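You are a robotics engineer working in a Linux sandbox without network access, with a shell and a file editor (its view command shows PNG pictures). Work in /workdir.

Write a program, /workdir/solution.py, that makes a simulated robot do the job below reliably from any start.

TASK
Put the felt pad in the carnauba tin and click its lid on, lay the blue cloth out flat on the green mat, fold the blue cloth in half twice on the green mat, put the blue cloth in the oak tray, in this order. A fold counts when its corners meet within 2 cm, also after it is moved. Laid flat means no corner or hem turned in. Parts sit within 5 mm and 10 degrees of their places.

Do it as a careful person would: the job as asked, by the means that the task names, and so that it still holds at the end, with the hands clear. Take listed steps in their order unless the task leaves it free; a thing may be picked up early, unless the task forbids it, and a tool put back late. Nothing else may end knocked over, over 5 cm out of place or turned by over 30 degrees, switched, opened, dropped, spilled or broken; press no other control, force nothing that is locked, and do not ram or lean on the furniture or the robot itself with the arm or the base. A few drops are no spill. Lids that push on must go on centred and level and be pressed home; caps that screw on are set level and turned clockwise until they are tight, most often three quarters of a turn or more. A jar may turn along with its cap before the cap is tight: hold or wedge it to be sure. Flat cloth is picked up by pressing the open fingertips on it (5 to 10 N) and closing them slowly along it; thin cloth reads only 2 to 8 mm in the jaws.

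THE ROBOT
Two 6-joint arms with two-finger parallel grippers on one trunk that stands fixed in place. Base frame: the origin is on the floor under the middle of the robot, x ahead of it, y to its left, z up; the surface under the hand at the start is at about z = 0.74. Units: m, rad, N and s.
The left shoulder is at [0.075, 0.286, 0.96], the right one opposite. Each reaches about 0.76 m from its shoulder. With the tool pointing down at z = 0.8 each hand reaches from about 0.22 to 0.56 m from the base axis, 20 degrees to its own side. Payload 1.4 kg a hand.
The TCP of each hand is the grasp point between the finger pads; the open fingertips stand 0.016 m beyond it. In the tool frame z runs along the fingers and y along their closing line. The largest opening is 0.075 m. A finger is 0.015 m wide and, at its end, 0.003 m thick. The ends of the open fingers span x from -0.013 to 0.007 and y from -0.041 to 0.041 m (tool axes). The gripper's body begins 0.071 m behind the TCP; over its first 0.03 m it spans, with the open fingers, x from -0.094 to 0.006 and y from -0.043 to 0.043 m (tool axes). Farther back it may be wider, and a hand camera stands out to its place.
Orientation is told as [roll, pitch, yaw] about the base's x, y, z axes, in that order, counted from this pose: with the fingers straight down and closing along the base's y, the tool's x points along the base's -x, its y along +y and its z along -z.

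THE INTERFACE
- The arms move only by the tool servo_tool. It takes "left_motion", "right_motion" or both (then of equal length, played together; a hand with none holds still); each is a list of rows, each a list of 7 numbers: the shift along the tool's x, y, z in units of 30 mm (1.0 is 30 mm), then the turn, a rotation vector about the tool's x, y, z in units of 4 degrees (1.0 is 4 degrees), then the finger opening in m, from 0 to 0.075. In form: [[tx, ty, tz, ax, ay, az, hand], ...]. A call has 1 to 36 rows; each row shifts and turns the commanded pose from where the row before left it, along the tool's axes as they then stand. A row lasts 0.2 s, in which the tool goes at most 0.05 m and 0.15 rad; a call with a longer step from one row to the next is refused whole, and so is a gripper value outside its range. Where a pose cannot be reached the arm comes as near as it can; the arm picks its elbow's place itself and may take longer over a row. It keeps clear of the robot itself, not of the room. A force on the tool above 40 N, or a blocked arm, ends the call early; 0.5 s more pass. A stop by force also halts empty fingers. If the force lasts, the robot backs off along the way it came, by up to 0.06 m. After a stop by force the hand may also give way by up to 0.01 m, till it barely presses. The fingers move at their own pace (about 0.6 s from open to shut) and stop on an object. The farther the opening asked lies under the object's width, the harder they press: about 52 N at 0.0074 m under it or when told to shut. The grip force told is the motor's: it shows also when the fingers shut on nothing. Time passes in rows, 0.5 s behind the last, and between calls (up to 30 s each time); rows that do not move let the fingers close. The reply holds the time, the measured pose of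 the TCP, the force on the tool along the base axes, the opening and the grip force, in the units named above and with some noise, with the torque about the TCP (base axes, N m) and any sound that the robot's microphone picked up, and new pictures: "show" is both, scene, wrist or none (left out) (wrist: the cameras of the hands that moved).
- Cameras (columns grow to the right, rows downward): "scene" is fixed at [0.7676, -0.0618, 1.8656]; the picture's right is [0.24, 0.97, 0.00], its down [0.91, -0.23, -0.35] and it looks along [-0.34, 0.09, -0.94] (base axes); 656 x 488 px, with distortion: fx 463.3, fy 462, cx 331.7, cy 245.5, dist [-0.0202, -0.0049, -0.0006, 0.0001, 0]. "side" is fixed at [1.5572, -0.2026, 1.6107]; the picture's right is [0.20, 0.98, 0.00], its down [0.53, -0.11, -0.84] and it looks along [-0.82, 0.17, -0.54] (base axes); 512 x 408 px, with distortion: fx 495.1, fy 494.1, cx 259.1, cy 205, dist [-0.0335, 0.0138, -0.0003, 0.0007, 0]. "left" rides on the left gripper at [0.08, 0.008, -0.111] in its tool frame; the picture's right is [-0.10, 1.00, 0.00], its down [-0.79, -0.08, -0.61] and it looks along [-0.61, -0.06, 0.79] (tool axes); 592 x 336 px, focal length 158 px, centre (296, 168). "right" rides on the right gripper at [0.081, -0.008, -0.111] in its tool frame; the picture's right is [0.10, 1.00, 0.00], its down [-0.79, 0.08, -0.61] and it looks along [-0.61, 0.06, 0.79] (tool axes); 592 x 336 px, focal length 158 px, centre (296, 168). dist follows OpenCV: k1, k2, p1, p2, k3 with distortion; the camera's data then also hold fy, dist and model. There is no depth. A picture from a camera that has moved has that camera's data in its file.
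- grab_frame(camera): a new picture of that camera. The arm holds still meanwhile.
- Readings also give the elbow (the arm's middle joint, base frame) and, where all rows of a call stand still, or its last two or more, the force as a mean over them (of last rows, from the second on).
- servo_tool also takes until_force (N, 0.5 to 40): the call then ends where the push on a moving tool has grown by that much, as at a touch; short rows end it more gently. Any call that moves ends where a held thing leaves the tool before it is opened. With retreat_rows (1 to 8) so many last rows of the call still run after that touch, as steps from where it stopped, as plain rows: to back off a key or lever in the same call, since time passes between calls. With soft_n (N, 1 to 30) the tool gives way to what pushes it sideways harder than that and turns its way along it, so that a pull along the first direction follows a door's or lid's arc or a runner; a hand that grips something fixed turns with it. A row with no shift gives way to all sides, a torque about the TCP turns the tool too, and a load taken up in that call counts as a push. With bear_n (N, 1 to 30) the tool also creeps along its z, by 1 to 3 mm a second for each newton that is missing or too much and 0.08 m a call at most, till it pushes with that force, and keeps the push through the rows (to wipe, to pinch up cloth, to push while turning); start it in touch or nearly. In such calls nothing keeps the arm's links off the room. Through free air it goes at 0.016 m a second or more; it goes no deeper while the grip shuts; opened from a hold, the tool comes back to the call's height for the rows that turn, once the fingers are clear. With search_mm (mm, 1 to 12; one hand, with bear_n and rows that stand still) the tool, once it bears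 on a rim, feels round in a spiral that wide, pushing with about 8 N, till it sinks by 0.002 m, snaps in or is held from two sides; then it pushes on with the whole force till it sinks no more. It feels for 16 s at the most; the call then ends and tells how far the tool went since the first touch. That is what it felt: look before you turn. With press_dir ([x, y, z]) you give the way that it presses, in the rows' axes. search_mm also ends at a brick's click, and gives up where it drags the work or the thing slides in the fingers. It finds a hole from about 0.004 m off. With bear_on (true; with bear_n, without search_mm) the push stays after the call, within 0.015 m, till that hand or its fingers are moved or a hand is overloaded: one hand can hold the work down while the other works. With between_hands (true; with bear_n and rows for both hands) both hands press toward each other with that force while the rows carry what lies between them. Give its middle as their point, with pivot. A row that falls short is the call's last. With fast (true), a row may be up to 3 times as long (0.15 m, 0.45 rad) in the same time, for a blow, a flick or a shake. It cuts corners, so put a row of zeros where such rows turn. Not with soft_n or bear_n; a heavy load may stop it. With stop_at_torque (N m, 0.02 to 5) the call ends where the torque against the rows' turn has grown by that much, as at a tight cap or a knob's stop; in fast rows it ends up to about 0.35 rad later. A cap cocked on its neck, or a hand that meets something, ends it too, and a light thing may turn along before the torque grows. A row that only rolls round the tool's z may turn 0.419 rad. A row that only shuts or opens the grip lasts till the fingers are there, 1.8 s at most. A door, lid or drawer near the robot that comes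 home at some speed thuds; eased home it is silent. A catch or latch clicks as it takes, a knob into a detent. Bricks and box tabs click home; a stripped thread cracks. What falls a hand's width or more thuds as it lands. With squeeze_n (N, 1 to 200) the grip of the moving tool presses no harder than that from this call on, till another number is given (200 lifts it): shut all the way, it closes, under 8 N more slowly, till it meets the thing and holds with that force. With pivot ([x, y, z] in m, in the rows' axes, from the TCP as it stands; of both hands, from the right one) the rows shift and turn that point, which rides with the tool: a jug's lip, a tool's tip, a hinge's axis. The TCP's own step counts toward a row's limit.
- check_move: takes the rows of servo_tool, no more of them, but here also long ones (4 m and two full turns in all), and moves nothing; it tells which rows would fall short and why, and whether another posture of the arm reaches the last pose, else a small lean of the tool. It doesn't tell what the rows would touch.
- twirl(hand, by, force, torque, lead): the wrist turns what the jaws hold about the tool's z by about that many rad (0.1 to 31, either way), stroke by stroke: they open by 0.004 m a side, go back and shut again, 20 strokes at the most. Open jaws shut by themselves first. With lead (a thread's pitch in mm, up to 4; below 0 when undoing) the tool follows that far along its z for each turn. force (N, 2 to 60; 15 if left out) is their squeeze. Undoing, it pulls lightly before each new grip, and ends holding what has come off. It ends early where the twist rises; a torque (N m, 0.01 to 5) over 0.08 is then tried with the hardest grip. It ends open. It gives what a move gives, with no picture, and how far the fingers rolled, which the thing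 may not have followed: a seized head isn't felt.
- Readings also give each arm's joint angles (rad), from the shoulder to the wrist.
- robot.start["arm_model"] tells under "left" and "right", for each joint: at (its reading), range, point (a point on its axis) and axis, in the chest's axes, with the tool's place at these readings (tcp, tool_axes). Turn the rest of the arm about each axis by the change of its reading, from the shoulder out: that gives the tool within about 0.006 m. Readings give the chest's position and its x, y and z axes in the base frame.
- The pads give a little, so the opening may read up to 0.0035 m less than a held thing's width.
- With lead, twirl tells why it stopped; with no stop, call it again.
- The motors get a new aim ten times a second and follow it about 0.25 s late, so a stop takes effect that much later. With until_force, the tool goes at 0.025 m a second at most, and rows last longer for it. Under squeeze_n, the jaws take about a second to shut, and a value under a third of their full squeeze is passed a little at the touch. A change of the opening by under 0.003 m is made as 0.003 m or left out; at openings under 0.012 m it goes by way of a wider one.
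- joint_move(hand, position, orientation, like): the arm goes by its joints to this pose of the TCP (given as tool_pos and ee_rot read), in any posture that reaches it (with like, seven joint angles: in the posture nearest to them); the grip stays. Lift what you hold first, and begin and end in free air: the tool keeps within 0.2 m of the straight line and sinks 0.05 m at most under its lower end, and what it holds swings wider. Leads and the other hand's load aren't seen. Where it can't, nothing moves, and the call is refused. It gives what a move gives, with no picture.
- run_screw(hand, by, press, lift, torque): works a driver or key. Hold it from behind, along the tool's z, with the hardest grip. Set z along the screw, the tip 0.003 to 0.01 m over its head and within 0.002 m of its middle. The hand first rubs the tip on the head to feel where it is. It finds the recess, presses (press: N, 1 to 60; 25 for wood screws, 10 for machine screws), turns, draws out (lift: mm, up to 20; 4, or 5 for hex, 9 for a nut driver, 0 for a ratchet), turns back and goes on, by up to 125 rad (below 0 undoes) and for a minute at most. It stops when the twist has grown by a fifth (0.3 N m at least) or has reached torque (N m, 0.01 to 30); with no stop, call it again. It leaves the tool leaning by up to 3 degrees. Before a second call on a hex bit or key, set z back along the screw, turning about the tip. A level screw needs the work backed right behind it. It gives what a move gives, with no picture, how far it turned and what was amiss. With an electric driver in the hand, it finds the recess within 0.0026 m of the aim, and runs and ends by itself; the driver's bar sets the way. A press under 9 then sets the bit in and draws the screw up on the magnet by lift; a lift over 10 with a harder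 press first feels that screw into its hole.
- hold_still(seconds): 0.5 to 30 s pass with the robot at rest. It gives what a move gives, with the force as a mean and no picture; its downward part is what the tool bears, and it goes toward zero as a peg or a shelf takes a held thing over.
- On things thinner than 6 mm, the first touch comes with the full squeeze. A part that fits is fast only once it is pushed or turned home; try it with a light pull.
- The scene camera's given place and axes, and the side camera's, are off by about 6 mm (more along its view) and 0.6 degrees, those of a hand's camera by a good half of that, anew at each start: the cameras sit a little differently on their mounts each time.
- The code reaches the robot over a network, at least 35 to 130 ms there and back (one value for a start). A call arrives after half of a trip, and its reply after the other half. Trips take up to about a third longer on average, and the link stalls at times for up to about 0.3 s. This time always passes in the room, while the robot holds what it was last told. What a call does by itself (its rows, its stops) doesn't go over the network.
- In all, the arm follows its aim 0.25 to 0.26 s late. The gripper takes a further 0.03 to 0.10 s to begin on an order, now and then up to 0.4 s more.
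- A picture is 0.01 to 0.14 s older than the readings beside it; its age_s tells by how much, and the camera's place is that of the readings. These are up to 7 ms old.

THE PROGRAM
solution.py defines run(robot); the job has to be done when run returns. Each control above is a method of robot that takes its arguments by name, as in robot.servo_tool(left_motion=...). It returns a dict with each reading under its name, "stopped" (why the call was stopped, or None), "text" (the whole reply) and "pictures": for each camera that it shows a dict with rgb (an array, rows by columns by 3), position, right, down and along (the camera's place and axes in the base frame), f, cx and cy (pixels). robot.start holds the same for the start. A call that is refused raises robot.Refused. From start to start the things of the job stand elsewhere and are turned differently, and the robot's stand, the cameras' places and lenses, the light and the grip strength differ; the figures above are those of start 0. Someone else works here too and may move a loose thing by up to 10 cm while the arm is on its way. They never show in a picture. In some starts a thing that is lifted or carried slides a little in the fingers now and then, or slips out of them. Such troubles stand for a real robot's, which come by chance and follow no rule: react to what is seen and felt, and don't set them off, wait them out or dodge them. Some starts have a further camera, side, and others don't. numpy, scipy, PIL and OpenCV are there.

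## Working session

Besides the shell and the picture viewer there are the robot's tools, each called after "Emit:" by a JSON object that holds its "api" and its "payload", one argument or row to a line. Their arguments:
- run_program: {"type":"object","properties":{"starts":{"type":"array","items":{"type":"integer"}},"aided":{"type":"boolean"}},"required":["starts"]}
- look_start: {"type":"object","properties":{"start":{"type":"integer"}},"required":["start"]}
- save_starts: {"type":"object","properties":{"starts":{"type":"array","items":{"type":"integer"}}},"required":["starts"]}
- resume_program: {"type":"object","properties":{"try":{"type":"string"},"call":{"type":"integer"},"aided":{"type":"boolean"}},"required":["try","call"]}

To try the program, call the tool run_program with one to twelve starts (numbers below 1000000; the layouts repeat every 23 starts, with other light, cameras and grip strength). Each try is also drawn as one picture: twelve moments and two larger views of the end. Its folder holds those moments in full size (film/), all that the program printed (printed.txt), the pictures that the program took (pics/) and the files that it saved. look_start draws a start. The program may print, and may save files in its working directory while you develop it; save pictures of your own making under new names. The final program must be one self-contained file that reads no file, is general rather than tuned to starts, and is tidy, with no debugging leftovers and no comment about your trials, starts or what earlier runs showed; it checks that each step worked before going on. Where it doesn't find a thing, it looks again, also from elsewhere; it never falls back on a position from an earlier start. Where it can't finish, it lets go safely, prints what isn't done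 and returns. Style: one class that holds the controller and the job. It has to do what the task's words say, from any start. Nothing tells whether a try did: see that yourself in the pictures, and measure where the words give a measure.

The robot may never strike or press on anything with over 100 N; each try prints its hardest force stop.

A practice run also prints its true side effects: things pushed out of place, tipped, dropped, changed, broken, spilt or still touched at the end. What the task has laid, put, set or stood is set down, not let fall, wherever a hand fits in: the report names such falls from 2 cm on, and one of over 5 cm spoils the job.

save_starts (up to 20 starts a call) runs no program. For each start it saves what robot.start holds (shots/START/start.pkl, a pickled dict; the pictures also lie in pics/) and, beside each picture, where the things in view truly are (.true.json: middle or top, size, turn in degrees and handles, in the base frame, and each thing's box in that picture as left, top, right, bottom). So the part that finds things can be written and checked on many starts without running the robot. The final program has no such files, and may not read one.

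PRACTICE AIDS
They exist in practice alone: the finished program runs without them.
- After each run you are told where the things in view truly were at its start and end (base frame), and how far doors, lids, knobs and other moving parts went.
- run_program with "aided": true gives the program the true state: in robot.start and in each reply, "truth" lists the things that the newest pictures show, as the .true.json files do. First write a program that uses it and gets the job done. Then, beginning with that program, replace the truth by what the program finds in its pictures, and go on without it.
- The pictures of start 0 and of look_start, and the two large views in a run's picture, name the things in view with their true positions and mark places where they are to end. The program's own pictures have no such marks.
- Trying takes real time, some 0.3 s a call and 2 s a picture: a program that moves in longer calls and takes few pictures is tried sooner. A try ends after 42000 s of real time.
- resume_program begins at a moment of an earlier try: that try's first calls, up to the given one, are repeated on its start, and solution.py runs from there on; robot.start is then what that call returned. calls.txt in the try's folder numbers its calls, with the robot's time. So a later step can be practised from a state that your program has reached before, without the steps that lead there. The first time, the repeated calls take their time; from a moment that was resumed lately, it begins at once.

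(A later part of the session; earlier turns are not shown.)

```bash
cd /workdir && wc -l src/*.py && cat src/70_cloth.py
```

```text
   71 src/10_head.py
  228 src/20_geom.py
  152 src/30_vision.py
  101 src/40_tray_vision.py
  143 src/42_cloth_vision.py
  246 src/50_ctrl.py
  246 src/60_tray.py
  501 src/70_cloth.py
    3 src/90_tail.py
 1691 total
    # ------------------------------------------------------------ handling cloth

    def see_cloth(self):
        for _ in range(3):
            self.park()
            self.scene = self.look("scene")
            outline = cloth_outline(self.scene, self.mat)
            if outline is not None:
                return outline
        raise RuntimeError("the blue cloth was not found")

    def sweep(self, *stations, **options):
        """Takes hands through stations, each of which gives every hand's pose."""
        return self.move({hand: [station[hand] for station in stations] for hand in stations[0]}, **options)

    def grip_at(self, hand, tip, inset=INSET, lean=0.1):
        """The pose on the bench that closes as nearly across a tip of the cloth as the arm allows, or None."""
        point = tip.place + inset * tip.inward
        if by_wall(self.tray, point):
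            return None
        point = at_height(point, level_at(self.tray, point))
        out = outward(hand, point)
        twist = wrapped(bearing(tip.inward) - out, np.pi) if tip.yaw is None else wrapped(tip.yaw - out)
        for share in np.linspace(1, 0, 21):
            pose = self.reaching(hand, point, lean, out + share * twist)
            if pose is not None:
                return pose
        return None

    def arms_clear(self, *stations):
        """Whether the arms keep clear of each other in these stations, with a finger's width to spare."""
        motions = {}
        with suppress(RuntimeError, self.robot.Refused):
            for hand, side in SIDE.items():
                poses = [self.as_read(hand, self.nearest_to(hand, shifted(each[hand], [0, -0.01 * side, 0])))
                         for each in stations]
                motions[hand + "_motion"] = [row_between(*step, OPEN) for step in zip([self.aim[hand]] + poses, poses)]
            return "other arm" not in self.robot.check_move(**motions)["text"]
        return False

    def hover(self, grips, opening):
        """Brings the hands, from outside, to just above their grips; tells whether they got there."""
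        middle = np.mean([pose[:3, 3] for pose in grips.values()], axis=0)
        apart = {hand: shifted(pose, 0.05 * UP + (0.12 - min(length(pose[:3, 3] - middle), 0.12))
                               * unit(pose[:3, 3] - middle)) for hand, pose in grips.items()}
        there = all(length(self.tip(hand) - pose[:3, 3]) < 0.04 for hand, pose in grips.items())
        if not (there or self.travel(apart, opening=opening, height=TABLE + 0.08)):
            return False
        self.sweep(raised(grips, 0.019), opening=opening)
        self.settle(raised(grips, 0.016), within=0.002, tries=2)
        self.grips.update(grips)
        return True

    def rake(self, grips, force, opening, drift=(0, 0)):
        """Presses the open fingers on the cloth and closes them slowly along it; gives where the hands end.

        They move on with the drift (a unit vector) so that the leading finger stays in its place.
        """
        closing = self.opening[next(iter(grips))] - opening
        ends = {hand: shifted(pose, at_height(drift, 0) * closing / 2) for hand, pose in grips.items()}
        self.sweep(grips, pressed(grips, force), rows=2)
        self.sweep(pressed(ends, force), opening=opening, rows=int(closing / 0.0059), squeeze_n=200)
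        return ends

    def tighten(self, hands, force):
        """Shuts the fingers step by step, only until they hold so hard: a crushed tuck does not fall open again."""
        for opening in (0.008, 0.0048, 0.0016):
            loose = [hand for hand in hands if self.squeeze(hand) < force and self.opening[hand] > opening + 0.003]
            if loose:
                self.sweep(dict.fromkeys(loose), opening=opening)

    def nip(self, grips, force, drift):
        """Rakes up a tuck of cloth and lifts it."""
        grips = self.rake(grips, force, 0.008, drift)
        self.tighten(grips, 7)
        self.sweep(raised(grips, 0.002))
        self.tighten(grips, 3)
        self.sweep(raised(grips, 0.02), rows=2)

    def pinch(self, tips, inset=INSET, opening=PINCH, lean=0.1, drift=(0, 0)):
        """Pinches the cloth up at each hand's tip, deeper and wider where that fails; tells whether all hold."""
        for more in (0.0, 0.005, 0.012):
            grips = {hand: self.grip_at(hand, tip, inset + more, lean) for hand, tip in tips.items()
                     if not (more and self.holding(hand))}
            if not grips or any(pose is None for pose in grips.values()):
                break
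            if not self.hover(grips, min(opening + 2 * more, WIDE_PINCH)):
                break
            self.nip(grips, max(6.5, 140 * opening) + 200 * more, drift)
        return self.holding(*tips)

    def holding(self, *hands):
        return all(0.0008 < self.width(hand) < 0.025 and self.squeeze(hand) > 0.6 for hand in hands)

    def let_go(self, *hands, opening=PINCH):
        self.sweep(dict.fromkeys(hands), opening=opening)
        self.withdraw(*hands)

    def set_down(self, *hands, opening=PINCH):
        """Lets go of the cloth; where a carry ended early, only after lowering it onto the bench."""
        for hand in hands:
            x, y, height = self.tip(hand) - TABLE * UP
            if height > 0.03 and self.holding(hand):
                place = [np.clip(x, self.mat[0] - 0.05, 0.58), max(y, self.mat[1] - 0.05)]
                self.carry([{hand: placed(self.pose(hand), at_height(place, TABLE + up))} for up in (height, 0.015)])
        self.let_go(*hands, opening=opening)

    def withdraw(self, *hands):
        self.sweep({hand: shifted(self.aimed(hand), 0.02 * UP - 0.03 * self.aimed(hand)[:3, 2]) for hand in hands},
                   speed=0.12)

    def carry(self, stations, speed=0.2):
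        """Takes hands smoothly through stations, as nearly as they reach; tells whether all still hold."""
        steps = []
        for first, second in zip([{hand: self.aimed(hand) for hand in stations[0]}] + stations, stations):
            count = max(rows_between(first[hand], second[hand], 0.95 * speed) for hand in first)
            steps += [{hand: self.nearest_to(hand, blend(first[hand], second[hand], (row + 1) / count))
                       for hand in first} for row in range(count)]
        return self.sweep(*steps, speed=speed, calm=True) and self.holding(*stations[0])

    def lined_up(self, middle, angle, gap, height, tilt=0.0):
        """A station for both hands on such a line, set against it as at the pinch, then tilted about it."""
        station, change = {}, angle - line_between(self.grips)[1]
        for hand, side in SIDE.items():
            yaw = yaw_of(self.grips[hand])
            pose = tilted(turned(self.grips[hand], np.clip(yaw + change, -2.2, 2.2) - yaw), angle - np.pi / 2, tilt)
            station[hand] = placed(pose, at_height(middle + side * gap / 2 * heading(angle), TABLE + height))
        return station

    def hoisting(self, middle, gap, height):
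        """Stations that lift what both hands hold until it hangs, and bring them abreast."""
        first_middle, first_angle, _ = line_between(self.grips)
        return [self.lined_up(first_middle + moved * (middle - first_middle),
                              first_angle + swung * wrapped(np.pi / 2 - first_angle), gap, height)
                for moved, swung in ((0.4, 0.3), (0.7, 0.7), (1.0, 1.0))]

    def stretch(self):
        """Draws the hands apart until the cloth between them is taut; tells how far apart that is."""
        for _ in range(10):
            self.sweep({hand: shifted(self.aimed(hand), [0, 0.015 * side, 0]) for hand, side in SIDE.items()}, rows=2)
            gap = self.tip("left")[1] - self.tip("right")[1]
            if self.aimed("left")[1, 3] - self.aimed("right")[1, 3] - gap > 0.014 or not self.holding(*SIDE):
                break
        return gap

    def hang_out(self, outline, spent):
        """Lifts the cloth by its outermost tip in reach and draws it out, so that its farthest corner trails."""
        x, y, middle = self.spot[0] - 0.02, max(self.mat[1] - 0.09, -0.15), outline.mean(axis=0)
        tips = sorted(tips_of(outline), key=lambda tip: 0.1 * near_any(tip, spent) - length(tip.place - middle))
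        anywhere = [Tip(place + part * (middle - place), np.pi, unit(middle - place))
                    for part in (0, 0.4, 0.8) for place in outline[::20]]
        for hand, tip in [*product(SIDE, tips), *product(SIDE, anywhere)]:
            if self.grip_at(hand, tip) is not None:
                if self.pinch({hand: tip}):
                    way = [(np.clip(y, tip.place[1] - 0.2, tip.place[1] + 0.1), 0.47), (y, 0.47), (y + 0.08, 0.4),
                           (y + 0.4, 0.06), (y + 0.48, 0.01)]
                    self.carry([{hand: leaning([x, across, TABLE + height], -0.6 * SIDE[hand], 0.1)}
                                for across, height in way])
                return self.set_down(hand)
        raise RuntimeError("the cloth lies out of reach")

    def laying(self, way, start, end):
        """Places and heights through which to lay hanging cloth down this way, along x from start to end."""
        span = np.clip(start, max(0.26, self.mat[0] - MAT / 2 - 0.02), 0.73) - end[0]
        return [(end + [np.clip(span, -to_go, to_go), 0], height) for to_go, height in way]

    def lay_out(self, tips, way):
        """Lifts the cloth by two tips, stretches it and lays it down along the way, clear of the tray."""
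        if self.pinch(tips):
            gap = max(line_between(self.grips)[2] - 0.035, 0.16)
            if self.carry(self.hoisting(way[0][0], gap, way[0][1] + 0.015)):
                gap = self.stretch() - 0.008
            spare = [0, max(0, gap - 0.3) / 2]
            self.carry([self.lined_up(place + spare, np.pi / 2, gap, height) for place, height in way], 0.16)
        self.set_down(*SIDE)

    def lay_way(self, tips, inward):
        """The way to lay the cloth by these tips, toward the robot or away from it; None if the arms cannot."""
        self.grips = {hand: self.grip_at(hand, tip) for hand, tip in tips.items()}
        if any(pose is None for pose in self.grips.values()):
            return None
        end = self.spot[0] - 0.155 if inward else max(0.66, self.spot[0] + 0.147)
        way = self.laying(LAYING, 1.0 * inward, np.array([end, self.spot[1]]))
        gap = max(line_between(self.grips)[2] - 0.035, 0.16)
        stations = [raised(self.grips, 0.08), self.grips, *self.hoisting(way[0][0], gap, way[0][1])]
        return way if self.arms_clear(*stations, self.lined_up(way[-1][0], np.pi / 2, gap, 0.02)) else None

    def plan_lay(self, outline, spent, turn_over):
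        """The best tips that both hands can lay the cloth out by and the way to lay it, or None."""
        for tips, beyond in pairs_of(outline, spent):
            abreast = bearing(tips["left"].place - tips["right"].place) - np.pi / 2
            for tips in tips, {hand: tip._replace(yaw=abreast) for hand, tip in tips.items()}:
                way = self.lay_way(tips, beyond != turn_over)
                if way is not None:
                    return tips, way
        return None

    def pull_hem(self, corners, hem, shifts):
        """Presses on both ends of a hem, draws them apart and slides them on by the shifts."""
        ends = [tip.place + 0.036 * tip.inward for tip in (corner_tip(corners, index) for index in hem)]
        apart = at_height(unit(ends[0] - ends[1]), 0)
        stations = [{hand: self.nearest_to(hand, leaning(at_height(place, TABLE + 0.001), outward(hand, place), 0.2))
                     for hand, place in zip(SIDE, ends + part * shifts)} for part in np.linspace(0, 1, 6)]
        above = raised(stations[0], 0.025)
        if self.arms_clear(raised(above, 0.08), stations[0], stations[-1]) and self.travel(above, opening=0.0):
            self.settle(above, within=0.004, tries=1)
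            self.sweep(stations[0], pressed(stations[0], 5), rows=2)
            self.sweep(*({hand: pushing(hand, shifted(pose, 0.01 * SIDE[hand] * apart), 4 * SIDE[hand] * apart - 5 * UP)
                          for hand, pose in station.items()} for station in stations), speed=0.08)
            self.sweep(raised({hand: self.pose(hand) for hand in SIDE}, 0.04))

    def dress(self, outline):
        """Draws the hems of the spread cloth straight and to their places; gives its outline."""
        pulled = np.zeros(2)
        while is_open(outline) and shortfalls(outline).max() < 0.018:
            corners = four_corners(outline)[0]
            misses = (rectangle(np.r_[self.spot, 0], CLOTH) - corners)[HEMS]
            shifts = np.clip(misses, [[[0, -0.04]], [[-0.1, -0.04]]], [[[0.1, 0.04]], [[0, 0.04]]])
            needs = CLOTH - side_lengths(corners)[1::2] + 0.25 * length(shifts).max(axis=1) - 0.008 * pulled ** 2
            index = needs.argmax()
            if needs[index] < 0.008:
                break
            pulled[index] += 1
            self.pull_hem(corners, HEMS[index], shifts[index])
            outline = self.see_cloth()
        return outline

    def flatten(self):
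        """Lays the cloth out again and again, by the best corners that show, until it lies flat on the mat.

        A corner that is turned in mostly opens as it trails; where it does not, a lay turns the cloth over.
        """
        spent, tries, blunt = [], 0, 0
        for attempt in range(40):
            outline = self.dress(self.see_cloth())
            corners, short = four_corners(outline)[0], shortfalls(outline)
            if misshape(outline, (CLOTH, CLOTH)) <= 0.0075 and abs(into_frame(self.mat, corners)).max() < MAT / 2:
                return corners
            blunt = (blunt + 1) * (is_open(outline) and short.max() > 0.0105)
            if blunt:
                spent = [corners[short.argmax()]]
            worth_laying = tries < 12 if spread_of(outline) > 0.6 else attempt and tries < 4
            plan = self.plan_lay(outline, spent, blunt % 4 == 3) if worth_laying else None
            if plan is None:
                self.hang_out(outline, spent)
                spent, tries = [self.tip("left")[:2]], 0
            else:
                self.lay_out(*plan)
                spent, tries = [self.tip(hand)[:2] for hand in SIDE], tries + 1
        raise RuntimeError("the cloth would not lie flat")

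    def pinch_middles(self, corners):
        """Pinches up the middles of the left and right hems; tells whether the fingers drew both halves in alike."""
        grips = {hand: self.grip_at(hand, tip, 0.018) for hand, tip in halving_line(self.scene, corners).items()}
        if any(pose is None for pose in grips.values()) or not self.hover(grips, MIDDLE_PINCH):
            return False
        tips = {hand: halving_line(self.look(hand), corners)[hand] for hand in SIDE}
        if not self.pinch(tips, 0.018, MIDDLE_PINCH):
            return False
        misses = [(between_corners(self.look(hand), corners, hand) - self.tip(hand)[:2]) @ heading(tip.yaw + np.pi / 2)
                  for hand, tip in tips.items()]
        return np.abs(misses).max() < 0.0065

    def halve(self, corners):
        """Lifts the cloth by its middle line, so that the halves hang together, and lays them down."""
        if self.pinch_middles(corners):
            middle, _, gap = line_between(self.grips)
            way = self.laying(HALVING, 1.0, np.array([max(0.37, self.mat[0] - 0.17), middle[1]]))
            if self.carry(self.hoisting(way[0][0], gap + 0.004, way[0][1] + 0.025)):
                self.carry([self.lined_up(place, np.pi / 2, gap + 0.004, height, 0.7) for place, height in way], 0.12)
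        self.set_down(*SIDE, opening=0.024)

    def swivel(self, corners, goal):
        """Presses on two opposite corners of the halved cloth and turns it till its fold is on the right."""
        middle = corners.mean(axis=0)
        angle = np.pi / 2 - bearing(corners[1:3].mean(axis=0) - middle)
        tips = {"left": corner_tip(corners, 2), "right": corner_tip(corners, 0)}
        stations, bearing_down = [], []
        for part in np.linspace(0, 1, 21):
            frame = np.r_[middle + part * (goal - middle), part * angle]
            points = {hand: from_frame(frame, tip.place + 0.045 * tip.inward - middle) for hand, tip in tips.items()}
            stations.append({hand: self.nearest_to(hand, leaning(at_height(point, TABLE + 0.003),
                                                                 frame[2] - 0.8 - 0.5 * SIDE[hand], 0.0))
                             for hand, point in points.items()})
            bearing_down.append({hand: pushing(hand, pose, at_height(unit(points[hand] - frame[:2]), -6))
                                 for hand, pose in stations[-1].items()})
        self.travel(raised(stations[0], 0.025), opening=0.0)
        self.sweep(stations[0], bearing_down[0], rows=2)
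        self.sweep(*bearing_down, speed=0.1)
        self.sweep(stations[-1], raised(stations[-1], 0.04))
        self.park("left")

    def astride(self, hand, corner, ahead, inset, height, tilt=0.0, lean=0.45):
        """A pose that faces the other hand, so far ahead and inward from a corner (a frame) of the cloth."""
        return self.nearest_to(hand, facing(hand, corner, [ahead, inset, height], lean, tilt))

    def see_corner(self, hand, tip, yaw):
        return np.r_[outer_corners(self.look(hand), tip, TABLE + 0.004, 0.15).mean(axis=0), yaw]

    def scoop(self, hand, tip, yaw):
        """Slips one finger under the hem that the other hand holds up, slides it to the corner and shuts the fingers.

        Unlike a pinch this leaves no crease. Gives how far ahead and inward of the corner the fingertips hold.
        """
        def shovel(ahead, inset, height=0.007, opening=OPEN):
            pose = facing(hand, corner, [ahead, inset, height], 0.3, 0.72)
            return shifted(pose, opening / 2 * SIDE[hand] * pose[:3, 1])

        corner, other = np.r_[tip.place, yaw], OTHER[hand]
        for more in (0.0, 0.006, 0.012):
            self.go(hand, self.astride(hand, corner, 0.01, 0.0, 0.04), opening=OPEN)
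            corner = self.see_corner(hand, tip, yaw)
            entry = min(0.06, abs(into_frame(corner, self.tip(other))[1]) / 2) + more
            aloof, before, under = shovel(-0.012, -0.01, 0.025), shovel(-0.01, entry), shovel(0.028 + more, entry)
            clear = self.arms_clear(*({hand: pose, other: self.aimed(other)} for pose in (aloof, before, under)))
            if not clear or length(corner[:2] - tip.place) > 0.045:
                break
            self.go(hand, aloof, shifted(before, 0.003 * UP))
            self.settle({hand: before}, within=0.002, tries=2)
            self.go(hand, under, shovel(0.02, 0.018), speed=0.06)
            self.go(hand, shovel(0.02, 0.018, opening=0.008), opening=0.008, rows=8, squeeze_n=200)
            self.tighten([hand], 200)
            if self.holding(hand) and (self.width(hand) > TWO_LAYERS or self.squeeze(hand) > 20):
                return into_frame(corner, self.tip(hand)) * [1, -SIDE[hand]]
            self.go(hand, shovel(0.015, 0.018), shovel(-0.02, 0.018, 0.015), opening=OPEN, rows=4)
            self.go(other, shifted(self.aimed(other), 0.008 * UP))
        raise RuntimeError("the finger would not go under the hem")

    def take_end(self, corners, yaw):
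        """Gets both near corners of the cloth by their faces, each hand lifting the hem for the other.

        The grippers' bodies overlap while one tilts behind the other: they lean apart before they swing past.
        """
        tips = {"left": corner_tip(corners, 3), "right": corner_tip(corners, 0)}
        left, right = (partial(self.astride, hand, np.r_[tip.place, yaw]) for hand, tip in tips.items())
        if not self.hover({"left": left(0.01, 0.0, 0.025), "right": right(0.01, 0.015, 0.025)}, OPEN):
            raise RuntimeError("the end of the cloth is out of reach")
        place = from_frame(self.see_corner("right", tips["right"], yaw), [END_PINCH / 2 - 0.005, 0])
        if not self.pinch({"right": Tip(place, np.pi, heading(yaw + np.pi / 2), yaw + np.pi / 2)},
                          0.018, END_PINCH, APART, heading(yaw)):
            raise RuntimeError("the end of the cloth would not stay in the fingers")
        self.go("right", right(END_PINCH, 0.034, 0.052, -0.4), speed=0.1)
        holds = [self.scoop("left", tips["left"], yaw)]
        self.sweep(*({"left": left(0.025, 0.016, 0.024, tilt, APART), "right": right(*place, APART)}
                     for tilt, *place in ((0.72, 0.04, 0.014, 0.022, -0.4), (0.3, 0.035, 0.016, 0.012, 0))), speed=0.1)
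        self.go("right", right(0.01, 0.016, 0.015, 0, APART), opening=OPEN, rows=3)
        self.sweep({"left": left(0.04, 0.035, 0.045, -0.35), "right": right(0.01, -0.01, 0.04)}, speed=0.12)
        holds.append(self.scoop("right", tips["right"], yaw))
        self.sweep({"left": left(0.045, 0.016, 0.04, -0.35, APART), "right": right(0.04, 0.016, 0.04, 0.72, APART)},
                   speed=0.1)
        return holds

    def fold_over(self, corners):
        """Lays the near end of the cloth on the far end."""
        def station(back, height, lean=0.45):
            return {hand: self.astride(hand, end, -back - ahead, inset - 0.004, height, lean=lean)
                    for hand, end, (ahead, inset) in zip(SIDE, ends, holds)}

        yaw = bearing(corners[1] + corners[2] - corners[0] - corners[3])
        tips, holds = (corner_tip(corners, 2), corner_tip(corners, 1)), self.take_end(corners, yaw)
        ends = [np.r_[tip.place, yaw] for tip in tips]
        if not self.carry([station(0.24, 0.06, APART), station(0.18, 0.075, APART), station(0.12, 0.07)], 0.1):
            raise RuntimeError("the end of the cloth would not stay in the fingers")
        ends = [self.see_corner(hand, tip, yaw) for hand, tip in zip(SIDE, tips)]
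        self.carry([station(0.018, 0.037), station(0.005, 0.02)], 0.1)
        self.settle(station(0.005, 0.02), within=0.002, tries=2)
        self.sweep(station(-0.012, 0.022), opening=0.04, rows=3)
        self.sweep(station(-0.036, 0.014), station(-0.04, 0.06), speed=0.08)

    def steer(self, places, angle):
        """Presses the open fingers on the folded cloth and slides it through places.

        Turns it on the first leg, by as much of the angle as the arm allows, and tells by how much.
        """
        places = np.concatenate([np.linspace(first, second, 16) for first, second in zip(places, places[1:])])
        for angle, twist in product((angle, angle / 2, 0), (0, -0.3, 0.3, -0.6, 0.6)):
            yaw = (outward("right", places[0]) + outward("right", places[-1]) - angle) / 2 + twist
            poses = [self.reaching("right", at_height(place, TABLE + 0.006), yaw=yaw + angle * min(step / 15, 1))
                     for step, place in enumerate(places)]
            if all(pose is not None for pose in poses):
                break
        else:
            raise RuntimeError("the folded cloth lies out of reach")
        if self.travel({"right": shifted(poses[0], 0.03 * UP)}, opening=OPEN):
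            self.go("right", poses[0], pushing("right", poses[0], -6 * UP), rows=2)
            self.go("right", *(pushing("right", pose, -6 * UP) for pose in poses), speed=0.1, rest=1)
            self.go("right", shifted(self.pose("right"), 0.04 * UP))
        return angle

    def see_square(self, opening):
        """Finds the folded cloth, whose open corner lies at about this bearing from its middle."""
        outline = self.see_cloth()
        if misshape(outline, (CLOTH / 2, CLOTH / 2)) > 0.03:
            raise RuntimeError("the cloth is not folded square")
        corners = four_corners(outline)[0]
        corners = np.roll(corners, -np.argmax(corners @ heading(opening)), axis=0)
        level = level_at(self.tray, corners.mean(axis=0))
        ends = outer_corners(self.scene, corner_tip(corners, 0), level + 0.004)
        tip = Tip(ends.mean(axis=0), np.pi / 2, unit(corners[2] - ends.mean(axis=0)))
        neat, top = top_corner(self.scene, corners, level + 0.008)
        self.square = Square(corners, tip, max(length(ends[0] - ends[1]), *length(ends - top)), neat)

    def check_square(self):
        oversize = side_lengths(self.square.corners)[[3, 0]].max() - CLOTH / 2
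        if self.square.apart > 0.02 or self.square.neat < 0.7 or oversize > 0.013:
            raise RuntimeError("the corners of the cloth do not meet")

    def line_up(self):
        """Slides and turns the folded cloth, a little at a time, until it points at the tray's corner."""
        way = self.tray[2] + self.entry
        start = self.tray[:2] + RUN_UP * heading(way)
        for _ in range(5):
            middle, opening = self.square.corners.mean(axis=0), bearing(-self.square.tip.inward)
            angle = wrapped(way - bearing(corner_tip(self.square.corners, 2).inward))
            if abs(angle) < 0.12 and length(middle - start) < 0.024:
                break
            goal = start if abs(angle) < 1.15 else (middle + start) / 2
            angle = self.steer([middle, [goal[0], max(middle[1], goal[1])], goal], np.clip(angle, -1.15, 1.15))
            self.see_square(opening + 0.6 * angle)

    # ------------------------------------------------------------ the job

    def fold_twice(self, corners):
        self.halve(corners)
        outline = self.see_cloth()
        if misshape(outline, (CLOTH / 2, CLOTH)) > 0.013:
            raise RuntimeError("the first fold is crooked")
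        self.swivel(four_corners(outline)[0], np.clip([0.465, 0], self.mat[:2] - [0.035, 0.1], self.mat[:2] + [0.04, 0.1]))
        outline = self.see_cloth()
        if misshape(outline, (CLOTH, CLOTH / 2)) > 0.013:
            raise RuntimeError("the halved cloth would not turn")
        self.fold_over(four_corners(outline)[0])
        self.see_square(np.pi / 4)
        self.check_square()

    def stow_cloth(self):
        """Draws the folded cloth by its closed corner over a corner of the tray and down into the well."""
        self.see_tray(self.tray[:2])
        back = heading(self.tray[2] + self.entry)
        for _ in range(3):
            if beyond_tray(self.tray, self.square.corners).min() > 0:
                self.line_up()
            tip = corner_tip(self.square.corners, 2)
            out = outward("right", (tip.place + self.tray[:2]) / 2)
            tip = tip._replace(yaw=out + wrapped(bearing(tip.inward) - out, np.pi))
            if not self.pinch({"right": tip}, 0.016, PINCH, 0.0):
                raise RuntimeError("the corner of the folded cloth could not be taken")
            grip = self.grips["right"]
            to_go = (grip[:2, 3] - self.tray[:2]) @ back
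            way = [(to_go - 0.015, 0.05)] + [step for step in STOWING if step[0] < to_go]
            self.carry([{"right": placed(grip, at_height(self.tray[:2] + far * back, TABLE + height))}
                        for far, height in way], 0.08)
            self.let_go("right", opening=0.03)
            self.see_square(bearing(back))
            if abs(into_frame(self.tray, self.square.corners)).max() < TRAY_OUTER:
                return self.check_square()
        raise RuntimeError("the cloth would not go into the tray")

    def put_cloth_away(self):
        """Lays the cloth flat, folds it and stows it, from the beginning again where a step goes wrong."""
        self.see_tray(self.tray[:2])
        self.slide_tray(self.plan_bench())
        for rounds_left in range(11, -1, -1):
            try:
                self.fold_twice(self.flatten())
                return self.stow_cloth()
            except (RuntimeError, self.robot.Refused):
                if not rounds_left:
                    raise
                self.free_hands()

    def free_hands(self):
        held = [hand for hand in SIDE if self.squeeze(hand) > 1.5]
        if held and self.mat is not None:
            self.set_down(*held, opening=OPEN)

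    def survey(self):
        self.calibrate()
        self.spot = np.clip([0.44, 0], self.mat[:2] - 0.035, self.mat[:2] + 0.03)
        self.see_tray(self.mat[:2] - [0, 0.33])
        self.home = self.tray

    def tidy_up(self):
        """Lets go of what is still held, slides the tray back to where it stood and takes the hands away."""
        self.free_hands()
        if self.home is not None:
            self.see_tray(self.tray[:2])
            self.slide_tray(self.home)
        self.park()

    def run(self):
        steps = [(self.survey, "finding the things"), (self.put_pad_in_tin, "pad into the tin"),
                 (self.put_lid_on, "lid on the tin"), (self.put_cloth_away, "cloth flat, folded twice and in the tray")]
        for todo in (steps, [(self.tidy_up, "tray back in its place, hands clear")]):
            try:
                while todo:
                    todo[0][0]()
                    todo.pop(0)
            except (RuntimeError, self.robot.Refused) as trouble:
                print(f"Stopped: {trouble}. Not done: {'; '.join(name for _, name in todo)}.")
```

```bash
cd /workdir && cat dev/dr.py && cat dev/full.py && cat dev/harness.py && cat solution.py
```

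```text
from full import *
class Dr(Lab):
    def drag(s,hand,a,b,pin,force=3,lean=.2,op=0.0):
        o=OTHER[hand]; P=lambda h,p,l=.2:s.nearest_to(h,leaning(at_height(p,TABLE+.003),outward(h,p),l))
        st={hand:P(hand,a,lean),o:P(o,pin)}
        s.travel(raised(st,.025),opening=op); s.settle(raised(st,.025),within=.003,tries=1)
        s.sweep(st,{hand:pushing(hand,st[hand],-force*UP),o:pushing(o,st[o],-12*UP)},rows=2)
        W=np.linspace(a,b,13)
        for i in range(3):
            s.go(hand,*(pushing(hand,P(hand,p,lean),-force*UP) for p in W[4*i+1:4*i+5]),speed=.06); s.look(hand,'dr'); print('OFF',S(s.corners()-s.tip(hand)))
        s.sweep(raised({h:s.pose(h) for h in SIDE},.04)); s.did='D'; return s.see_cloth()
    def flip(s,outline,index,pin=True):
        corners,short=four_corners(outline)[0],shortfalls(outline)[index]; hand='right' if index<2 else 'left'; o=OTHER[hand]
        tip=corner_tip(corners,index); way,out=bearing(-tip.inward),outward(hand,tip.place)
        def P(inset,h):
            point=at_height(tip.place+inset*tip.inward,TABLE+h)
            pose=s.nearest_to(hand,tilted(leaning(point+at_height(.015*heading(way),.014),out+wrapped(way+np.pi/2-out,np.pi),.1),way,.7))
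            y=pose[:3,1]*np.sign(pose[2,1]); return placed(pose,point+(PINCH/2+.003)*y)
        pn=s.grip_at(o,corner_tip(corners,3-index),.06)
        st={hand:P(2*short+.02,.004),o:pn}
        s.travel(raised(st,.025),opening=PINCH); s.sweep({hand:P(2*short+.02,.008),o:pushing(o,pn,-8*UP)},rows=3); s.settle({hand:P(2*short+.02,.006)},tries=2)
        for ps in [P(2*short+.012,.004),P(1.5*short,.004)],[P(short,.004)],[P(.5*short,.008)],[P(.3*short,.004),pushing(hand,P(.3*short,.002),-5*UP)],[P(.3*short,.04)]:
            s.go(hand,*ps,speed=.05); s.look(hand,'dr'); y=s.pose(hand)[:3,1]; f=s.tip(hand)-.022*y*np.sign(y[2]); T=s.corners(); T=T[length(T-f).argmin()]
            print('OFF',S([(T-f)[:2]@tip.inward,(T-f)[:2]@heading(way+np.pi/2),T[2]-TABLE,f[2]-TABLE]))
        s.sweep(raised({h:s.pose(h) for h in SIDE},.04)); s.did='D'; return s.see_cloth()
from harness import *
def run_no(): return int(os.path.basename(os.getcwd())[:3])
def S(x): return str((np.asarray(x)*1000).round().astype(int).tolist()).replace(' ','')
def inside(*names): return next((f.name for f in traceback.extract_stack() if f.name in names),None)
def faults(v):
    t=v['truth']['blue cloth']
    if t.get('lies_open',0)<.7: return '%d%%'%(100*t.get('lies_open',0))
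    o=cloth_outline(v,v['mat']); c,_=four_corners(o); T=to_world(v['mat'],v['truth'],t['own_corners']); s=''
    for i in (0,3,1,2):
        k=length(T[:,:2]-c[i]).argmin(); d=length(T[k,:2]-c[i])*1000
        s+=('.' if d<16 else '%d%s'%(d,'u' if T[k,2]<TABLE+.0016 else 'o'))+('/' if i==3 else '')
    return ('%d(%s)'%(1000*misshape(o,(CLOTH,CLOTH)),s)).replace('(../..)','')
class TimeUp(BaseException): pass
class Lab(Dev):
    cap=1e9
    def see_cloth(s):
        o=super().see_cloth(); s.before=s.corners(); did=s.__dict__.pop('did',None)
        if did in('f1','sw'): s.half(did,o)
        elif did: s.views[-1]['tag']=did; print('OFF',s.__dict__.pop('who','')+did+faults({**s.views[-1],**s.scene}))
        if s.robot.t>s.cap and inside('flatten'): raise Exception('cap')
        return o
    def plan_lay(s,o,sp,turn):
        p=super().plan_lay(o,sp,turn); s.did='U' if turn else 'a'; return p
    def hang_out(s,*a): s.did='H'; super().hang_out(*a)
    def pull_hem(s,c,h,*a):
        s.did='P'; n=s.robot.n; super().pull_hem(c,h,*a); s.who='FN'[h[0]-2]+'!'*(s.robot.n<n+3)
    def halve(s,*a): super().halve(*a); s.did='f1'
    def pinch(s,tips,*a):
        T=s.before[:,:2]; s.nips=0; r=super().pinch(tips,*a)
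        s.who=''.join((lambda d:str(d.argmin()) if d.min()<.038 else '~' if d.min()<.07 else 'x')(length(T-s.grips[h][:2,3])) for h in tips if s.grips.get(h) is not None)+'+'*(s.nips-1)+'!'*(not r)
        if inside('halve') and tips:
            t=s.corners(); t=t[np.argsort(-t[:,1])]; print('OFF mid',*[h[0]+S((t[2*i:2*i+2,:2].mean(0)-s.tip(h)[:2])@heading(line_between(s.grips)[1]-np.pi/2)) for i,h in enumerate(SIDE) if h in tips])
        return r
    def nip(s,*a): s.nips+=1; super().nip(*a)
    def set_down(s,*h,**k):
        if inside('flatten') and not s.holding(*h): s.who=s.__dict__.get('who','')+'?'
        super().set_down(*h,**k)
    def swivel(s,*a): s.did='sw'; super().swivel(*a)
    def order(s): a=s.half0; o=np.lexsort((a[:,2],a[:,0]>a[:,0].mean())); return o[[2,3,1,0]]
    open_side='left'
    def fold_over(s,*a,**k):
        s.half0=s.before; t=s.half0[s.order()]; s.one=length(a[0][0]-a[0][3])>.24
        if not s.one: print('OFF s',S(t[[1,2]]-t[[0,3]]))
        super().fold_over(*a,**k)
        if s.one: s.did='f1'
    def tighten(s,hands,f):
        super().tighten(hands,f)
        if inside('scoop'):
            h=hands[0]; s.look(h,'ar'); s.views[-1]['label']='shut'; print('OFF',h[0]+'%.1f/%.0f'%(1000*s.width(h),s.squeeze(h)),*[S((c-s.tip(h))@s.pose(h)[:3,[2,0]]*[-1,1]) for c in s.corners()[s.order()] if length(c-s.tip(h))<.075])
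    def settle(s,g,*a,**k):
        super().settle(g,*a,**k); who=traceback.extract_stack()[-2].name
        if who=='fold_over':
            for h in SIDE: s.look(h,'ar'); s.views[-1]['label']='lay'
            t=s.corners()[s.order()]; print('OFF e',S([e[:2]-t[length(t[:2,:2]-e[:2]).argmin(),:2] for e in s.seen[-2:][:1+s.one]]),'t%.1f'%np.arctan2(s.pose('left')[0,2],-s.pose('left')[2,2]))
        if who=='scoop': s.look(next(iter(g)),'ar'); s.views[-1]['label']='gap'
    def see_corner(s,*a): r=super().see_corner(*a); s.seen=s.__dict__.get('seen',[])[-1:]+[r]; return r
    def half(s,tag,o):
        s.views[-1]['tag']=tag; t=s.corners(); D=length(t[:,None]-t)
        pr=sorted([(a,b) if t[a,2]>t[b,2] else (b,a) for a in range(4) for b in range(a) if D[a,b]<.12],key=lambda p:-t[p[0],1])
        print('OFF',tag,'#%d'%s.robot.n,S([t[a]-t[b] for a,b in pr]) if tag=='f1' else '','m'+S(min(misshape(o,(CLOTH/2,CLOTH)),misshape(o,(CLOTH,CLOTH/2)))))
    def see_square(s,a):
        try: super().see_square(a)
        finally: s.views[-1]['tag']='f2'
        _,tip,d,neat=s.square; t=s.corners()[s.order()]; q=np.c_[into_frame(np.r_[t[0,:2],bearing(-tip.inward)-np.pi/4],t)[:,::SIDE[s.open_side]],t[:,2]-t[0,2]]
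        if inside('line_up'): return print('OFF li',S(length(t[:,None,:2]-t[:,:2]).max()))
        print('OFF #%d'%s.robot.n,'saw',S(d),'n%.0f'%(100*neat),'s'+S(side_lengths(s.square.corners)[[3,0]]-CLOTH/2),'=%.0f/%.0f'%(length(t[:,None,:2]-t[:,:2]).max()*1000,length(t[:,None]-t).max()*1000),S(q[1:]))
    def put_lid_on(s):
        super().put_lid_on(); print('OFF t%d'%s.robot.t,S(s.true('carnauba tin lid')-s.true('carnauba wax tin')))
    def fold_twice(s,c):
        print('OFF NL #%d t%d'%(s.robot.n,s.robot.t),'z'+S(s.corners()[:,2]-TABLE),s.robot.truth['blue cloth']['lies_open'])
        try: return super().fold_twice(c)
        except RuntimeError as e: print('OFF',e); raise
    def stow_cloth(s):
        print('OFF STOW')
        try: super().stow_cloth(); print('OFF DONE t%d'%s.robot.t)
        except RuntimeError as e: print('OFF',e); raise
class Once(Lab):
    def check_square(s): pass
    def put_cloth_away(s): s.slide_tray(s.plan_bench()); s.fold_twice(s.flatten()); s.stow_cloth()
class Cloth(Once):
    def put_pad_in_tin(s): pass
    def put_lid_on(s): pass
    def tidy_up(s): pass
import sys, os, time, pickle, copy, traceback, shutil, re
sys.path[:0]=['/workdir','/workdir/dev']
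import job
from job import *
np.set_printoptions(precision=3,suppress=True,linewidth=220)
Square.__new__.__defaults__=(None,)
class Spy:
    def __init__(s,robot): s.r=robot; s.start=robot.start; s.Refused=robot.Refused; s.n=0; s.truth={}; s.take(robot.start); s.job=None; s.states={}; s.t=robot.start.get('time_s',0)
    def take(s,r):
        for t in r.get('truth') or []: s.truth[t['name']+(' floor' if t['name']=='oak tray' and 'top' in t else '')]=t
    def __getattr__(s,name):
        def f(**kw):
            if s.job: s.states[s.n]={k:(v if k=='gripper' else copy.deepcopy(v)) for k,v in s.job.__dict__.items() if k not in('robot','views','scene')}
            t=time.time(); r=getattr(s.r,name)(**kw); s.n+=1; s.take(r)
            if name in('servo_tool','joint_move'):
                j=s.job; j.note(r); who=[f.name for f in traceback.extract_stack()[:-1] if f.name not in('play','move','go','travel')][-1]
                extra=[l for l in r['text'].split('\n') if 'reach' in l or not re.match(r'(left|right)[_ ]|time_s|chest|stopped in',l)]
                print(f"#{s.n} t{r['time_s']:.0f}+{r['time_s']-s.t:.1f} {who}",*[f"{h[0]}{j.tip(h)} F{np.round(r[h+'_wrist_force']).astype(int)} w{r[h+'_gripper_width']*1000:.1f} g{r[h+'_grasp_force']:.0f}" for h in SIDE if h+'_motion' in kw or kw.get('hand')==h],(r['stopped'] or '')[:175],*extra)
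                s.t=r['time_s']
            return r
        return f
class Dev(Job):
    def __init__(s,robot,state=None):
        spy=Spy(robot); s.views=[]
        if state is None: super().__init__(spy)
        else: s.__dict__.update(state); s.robot=spy
        spy.job=s
    def look(s,camera,tag=None):
        v=super().look(camera); tag=tag or traceback.extract_stack()[-2].name
        name=f'v/{s.robot.n:03d}_{camera}_{tag}.png'; os.makedirs('v',exist_ok=True); cv2.imwrite(name,v['rgb'][:,:,::-1].astype(np.uint8))
        s.views.append(dict({k:x for k,x in v.items() if k not in('rgb','grey','colour','blue')},name=name,n=s.robot.n,camera=camera,tag=tag,tint=s.tint[camera],truth=copy.deepcopy(s.robot.truth),mat=s.mat,tray=s.tray,hands={h:s.pose(h) for h in SIDE},widths={h:s.width(h) for h in SIDE}))
        return v
    def snap(s,tag,*cams):
        for c in cams:
            try: s.look(c,tag)
            except s.robot.Refused: pass
        if 'blue cloth' in s.robot.truth: print('   ',tag,s.corners().round(3).tolist(),s.robot.truth['blue cloth'].get('lies_open'),s.robot.truth['blue cloth']['top_z'])
    def w(s,p): return to_world(s.mat,s.robot.truth,p)
    def corners(s): return s.w(s.robot.truth['blue cloth']['own_corners'])
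    def true(s,name): return s.w(s.robot.truth[name]['centre'])
    def fit_arm(s,hand,views):
        t=time.process_time(); r=super().fit_arm(hand,views); print('fit',hand,'px',r,'cpu %.1f'%(time.process_time()-t),((s.errors[hand]-USUAL_ERRORS)/ERROR_SPREAD).round(1)); return r
def to_world(mat,truth,p):
    p=np.array(p,float); m=truth['green mat']['top']; p[...,:2]=from_frame(mat,p[...,:2]-m[:2]); return p
def start_no(): return int(re.search(r'start(\d+)',os.getcwd()).group(1))
def drive(robot,fn,resume=None,cls=Dev):
    out=sys.stdout; sys.stdout=open('log.txt','w',buffering=1); shutil.copy('/workdir/job.py','job_used.py'); t=time.time()
    j=cls(robot,state_at(*resume) if resume else None); msg=None
    if resume: j.robot.n=resume[1]
    try: msg=fn(j)
    except Exception as e: traceback.print_exc(file=sys.stdout); msg='EXC '+repr(e)
    finally:
        j.robot.states[j.robot.n]={k:v for k,v in j.__dict__.items() if k not in('robot','views','scene')}
        pickle.dump(j.views,open('views.pkl','wb')); pickle.dump(j.robot.states,open('states.pkl','wb')); print('RESULT',msg); sys.stdout=out
    print(msg or '','real %.0f cpu %.0f'%(time.time()-t,time.process_time()))
def views(run,pick=lambda v:True):
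    for v in pickle.load(open(f'/workdir/runs/{run}/views.pkl','rb')):
        if not pick(v): continue
        v['rgb']=cv2.imread(f'/workdir/runs/{run}/'+v['name'])[:,:,::-1].astype(np.float32); v['grey']=v['rgb'].mean(2)
        v['colour']=chroma(v['rgb'])-(v['tint'] if v['tint'] is not None else (-.15,-.22)); v['blue']=v['colour'][...,1]-v['colour'][...,0]
        yield v
def top(v,middle,reach,step=0.001,z=TABLE):
    return np.nan_to_num(sample(v['rgb'],project(v,at_height(grid(middle,reach,step),z))))[:,:,::-1].astype(np.uint8).copy()
def offline(run,n):
    j=Job.__new__(Job); j.__dict__.update(state_at(run,n)); return j
def state_at(run,n):
    S=pickle.load(open(f'/workdir/runs/{run}/states.pkl','rb')); return dict(dict(grips={}),**S[n])|dict(aim=S[n-1]['aim'],opening=S[n-1]['opening'])
import sys; sys.path.insert(0,'/workdir/dev')
from dr import *
def ex(j):
    o=j.see_cloth()
    for k in range(2):
        if shortfalls(o)[0]>.008: o=j.flip(o,0)
def run(robot): drive(robot,ex,resume=('193_start14',184),cls=Dr)
```

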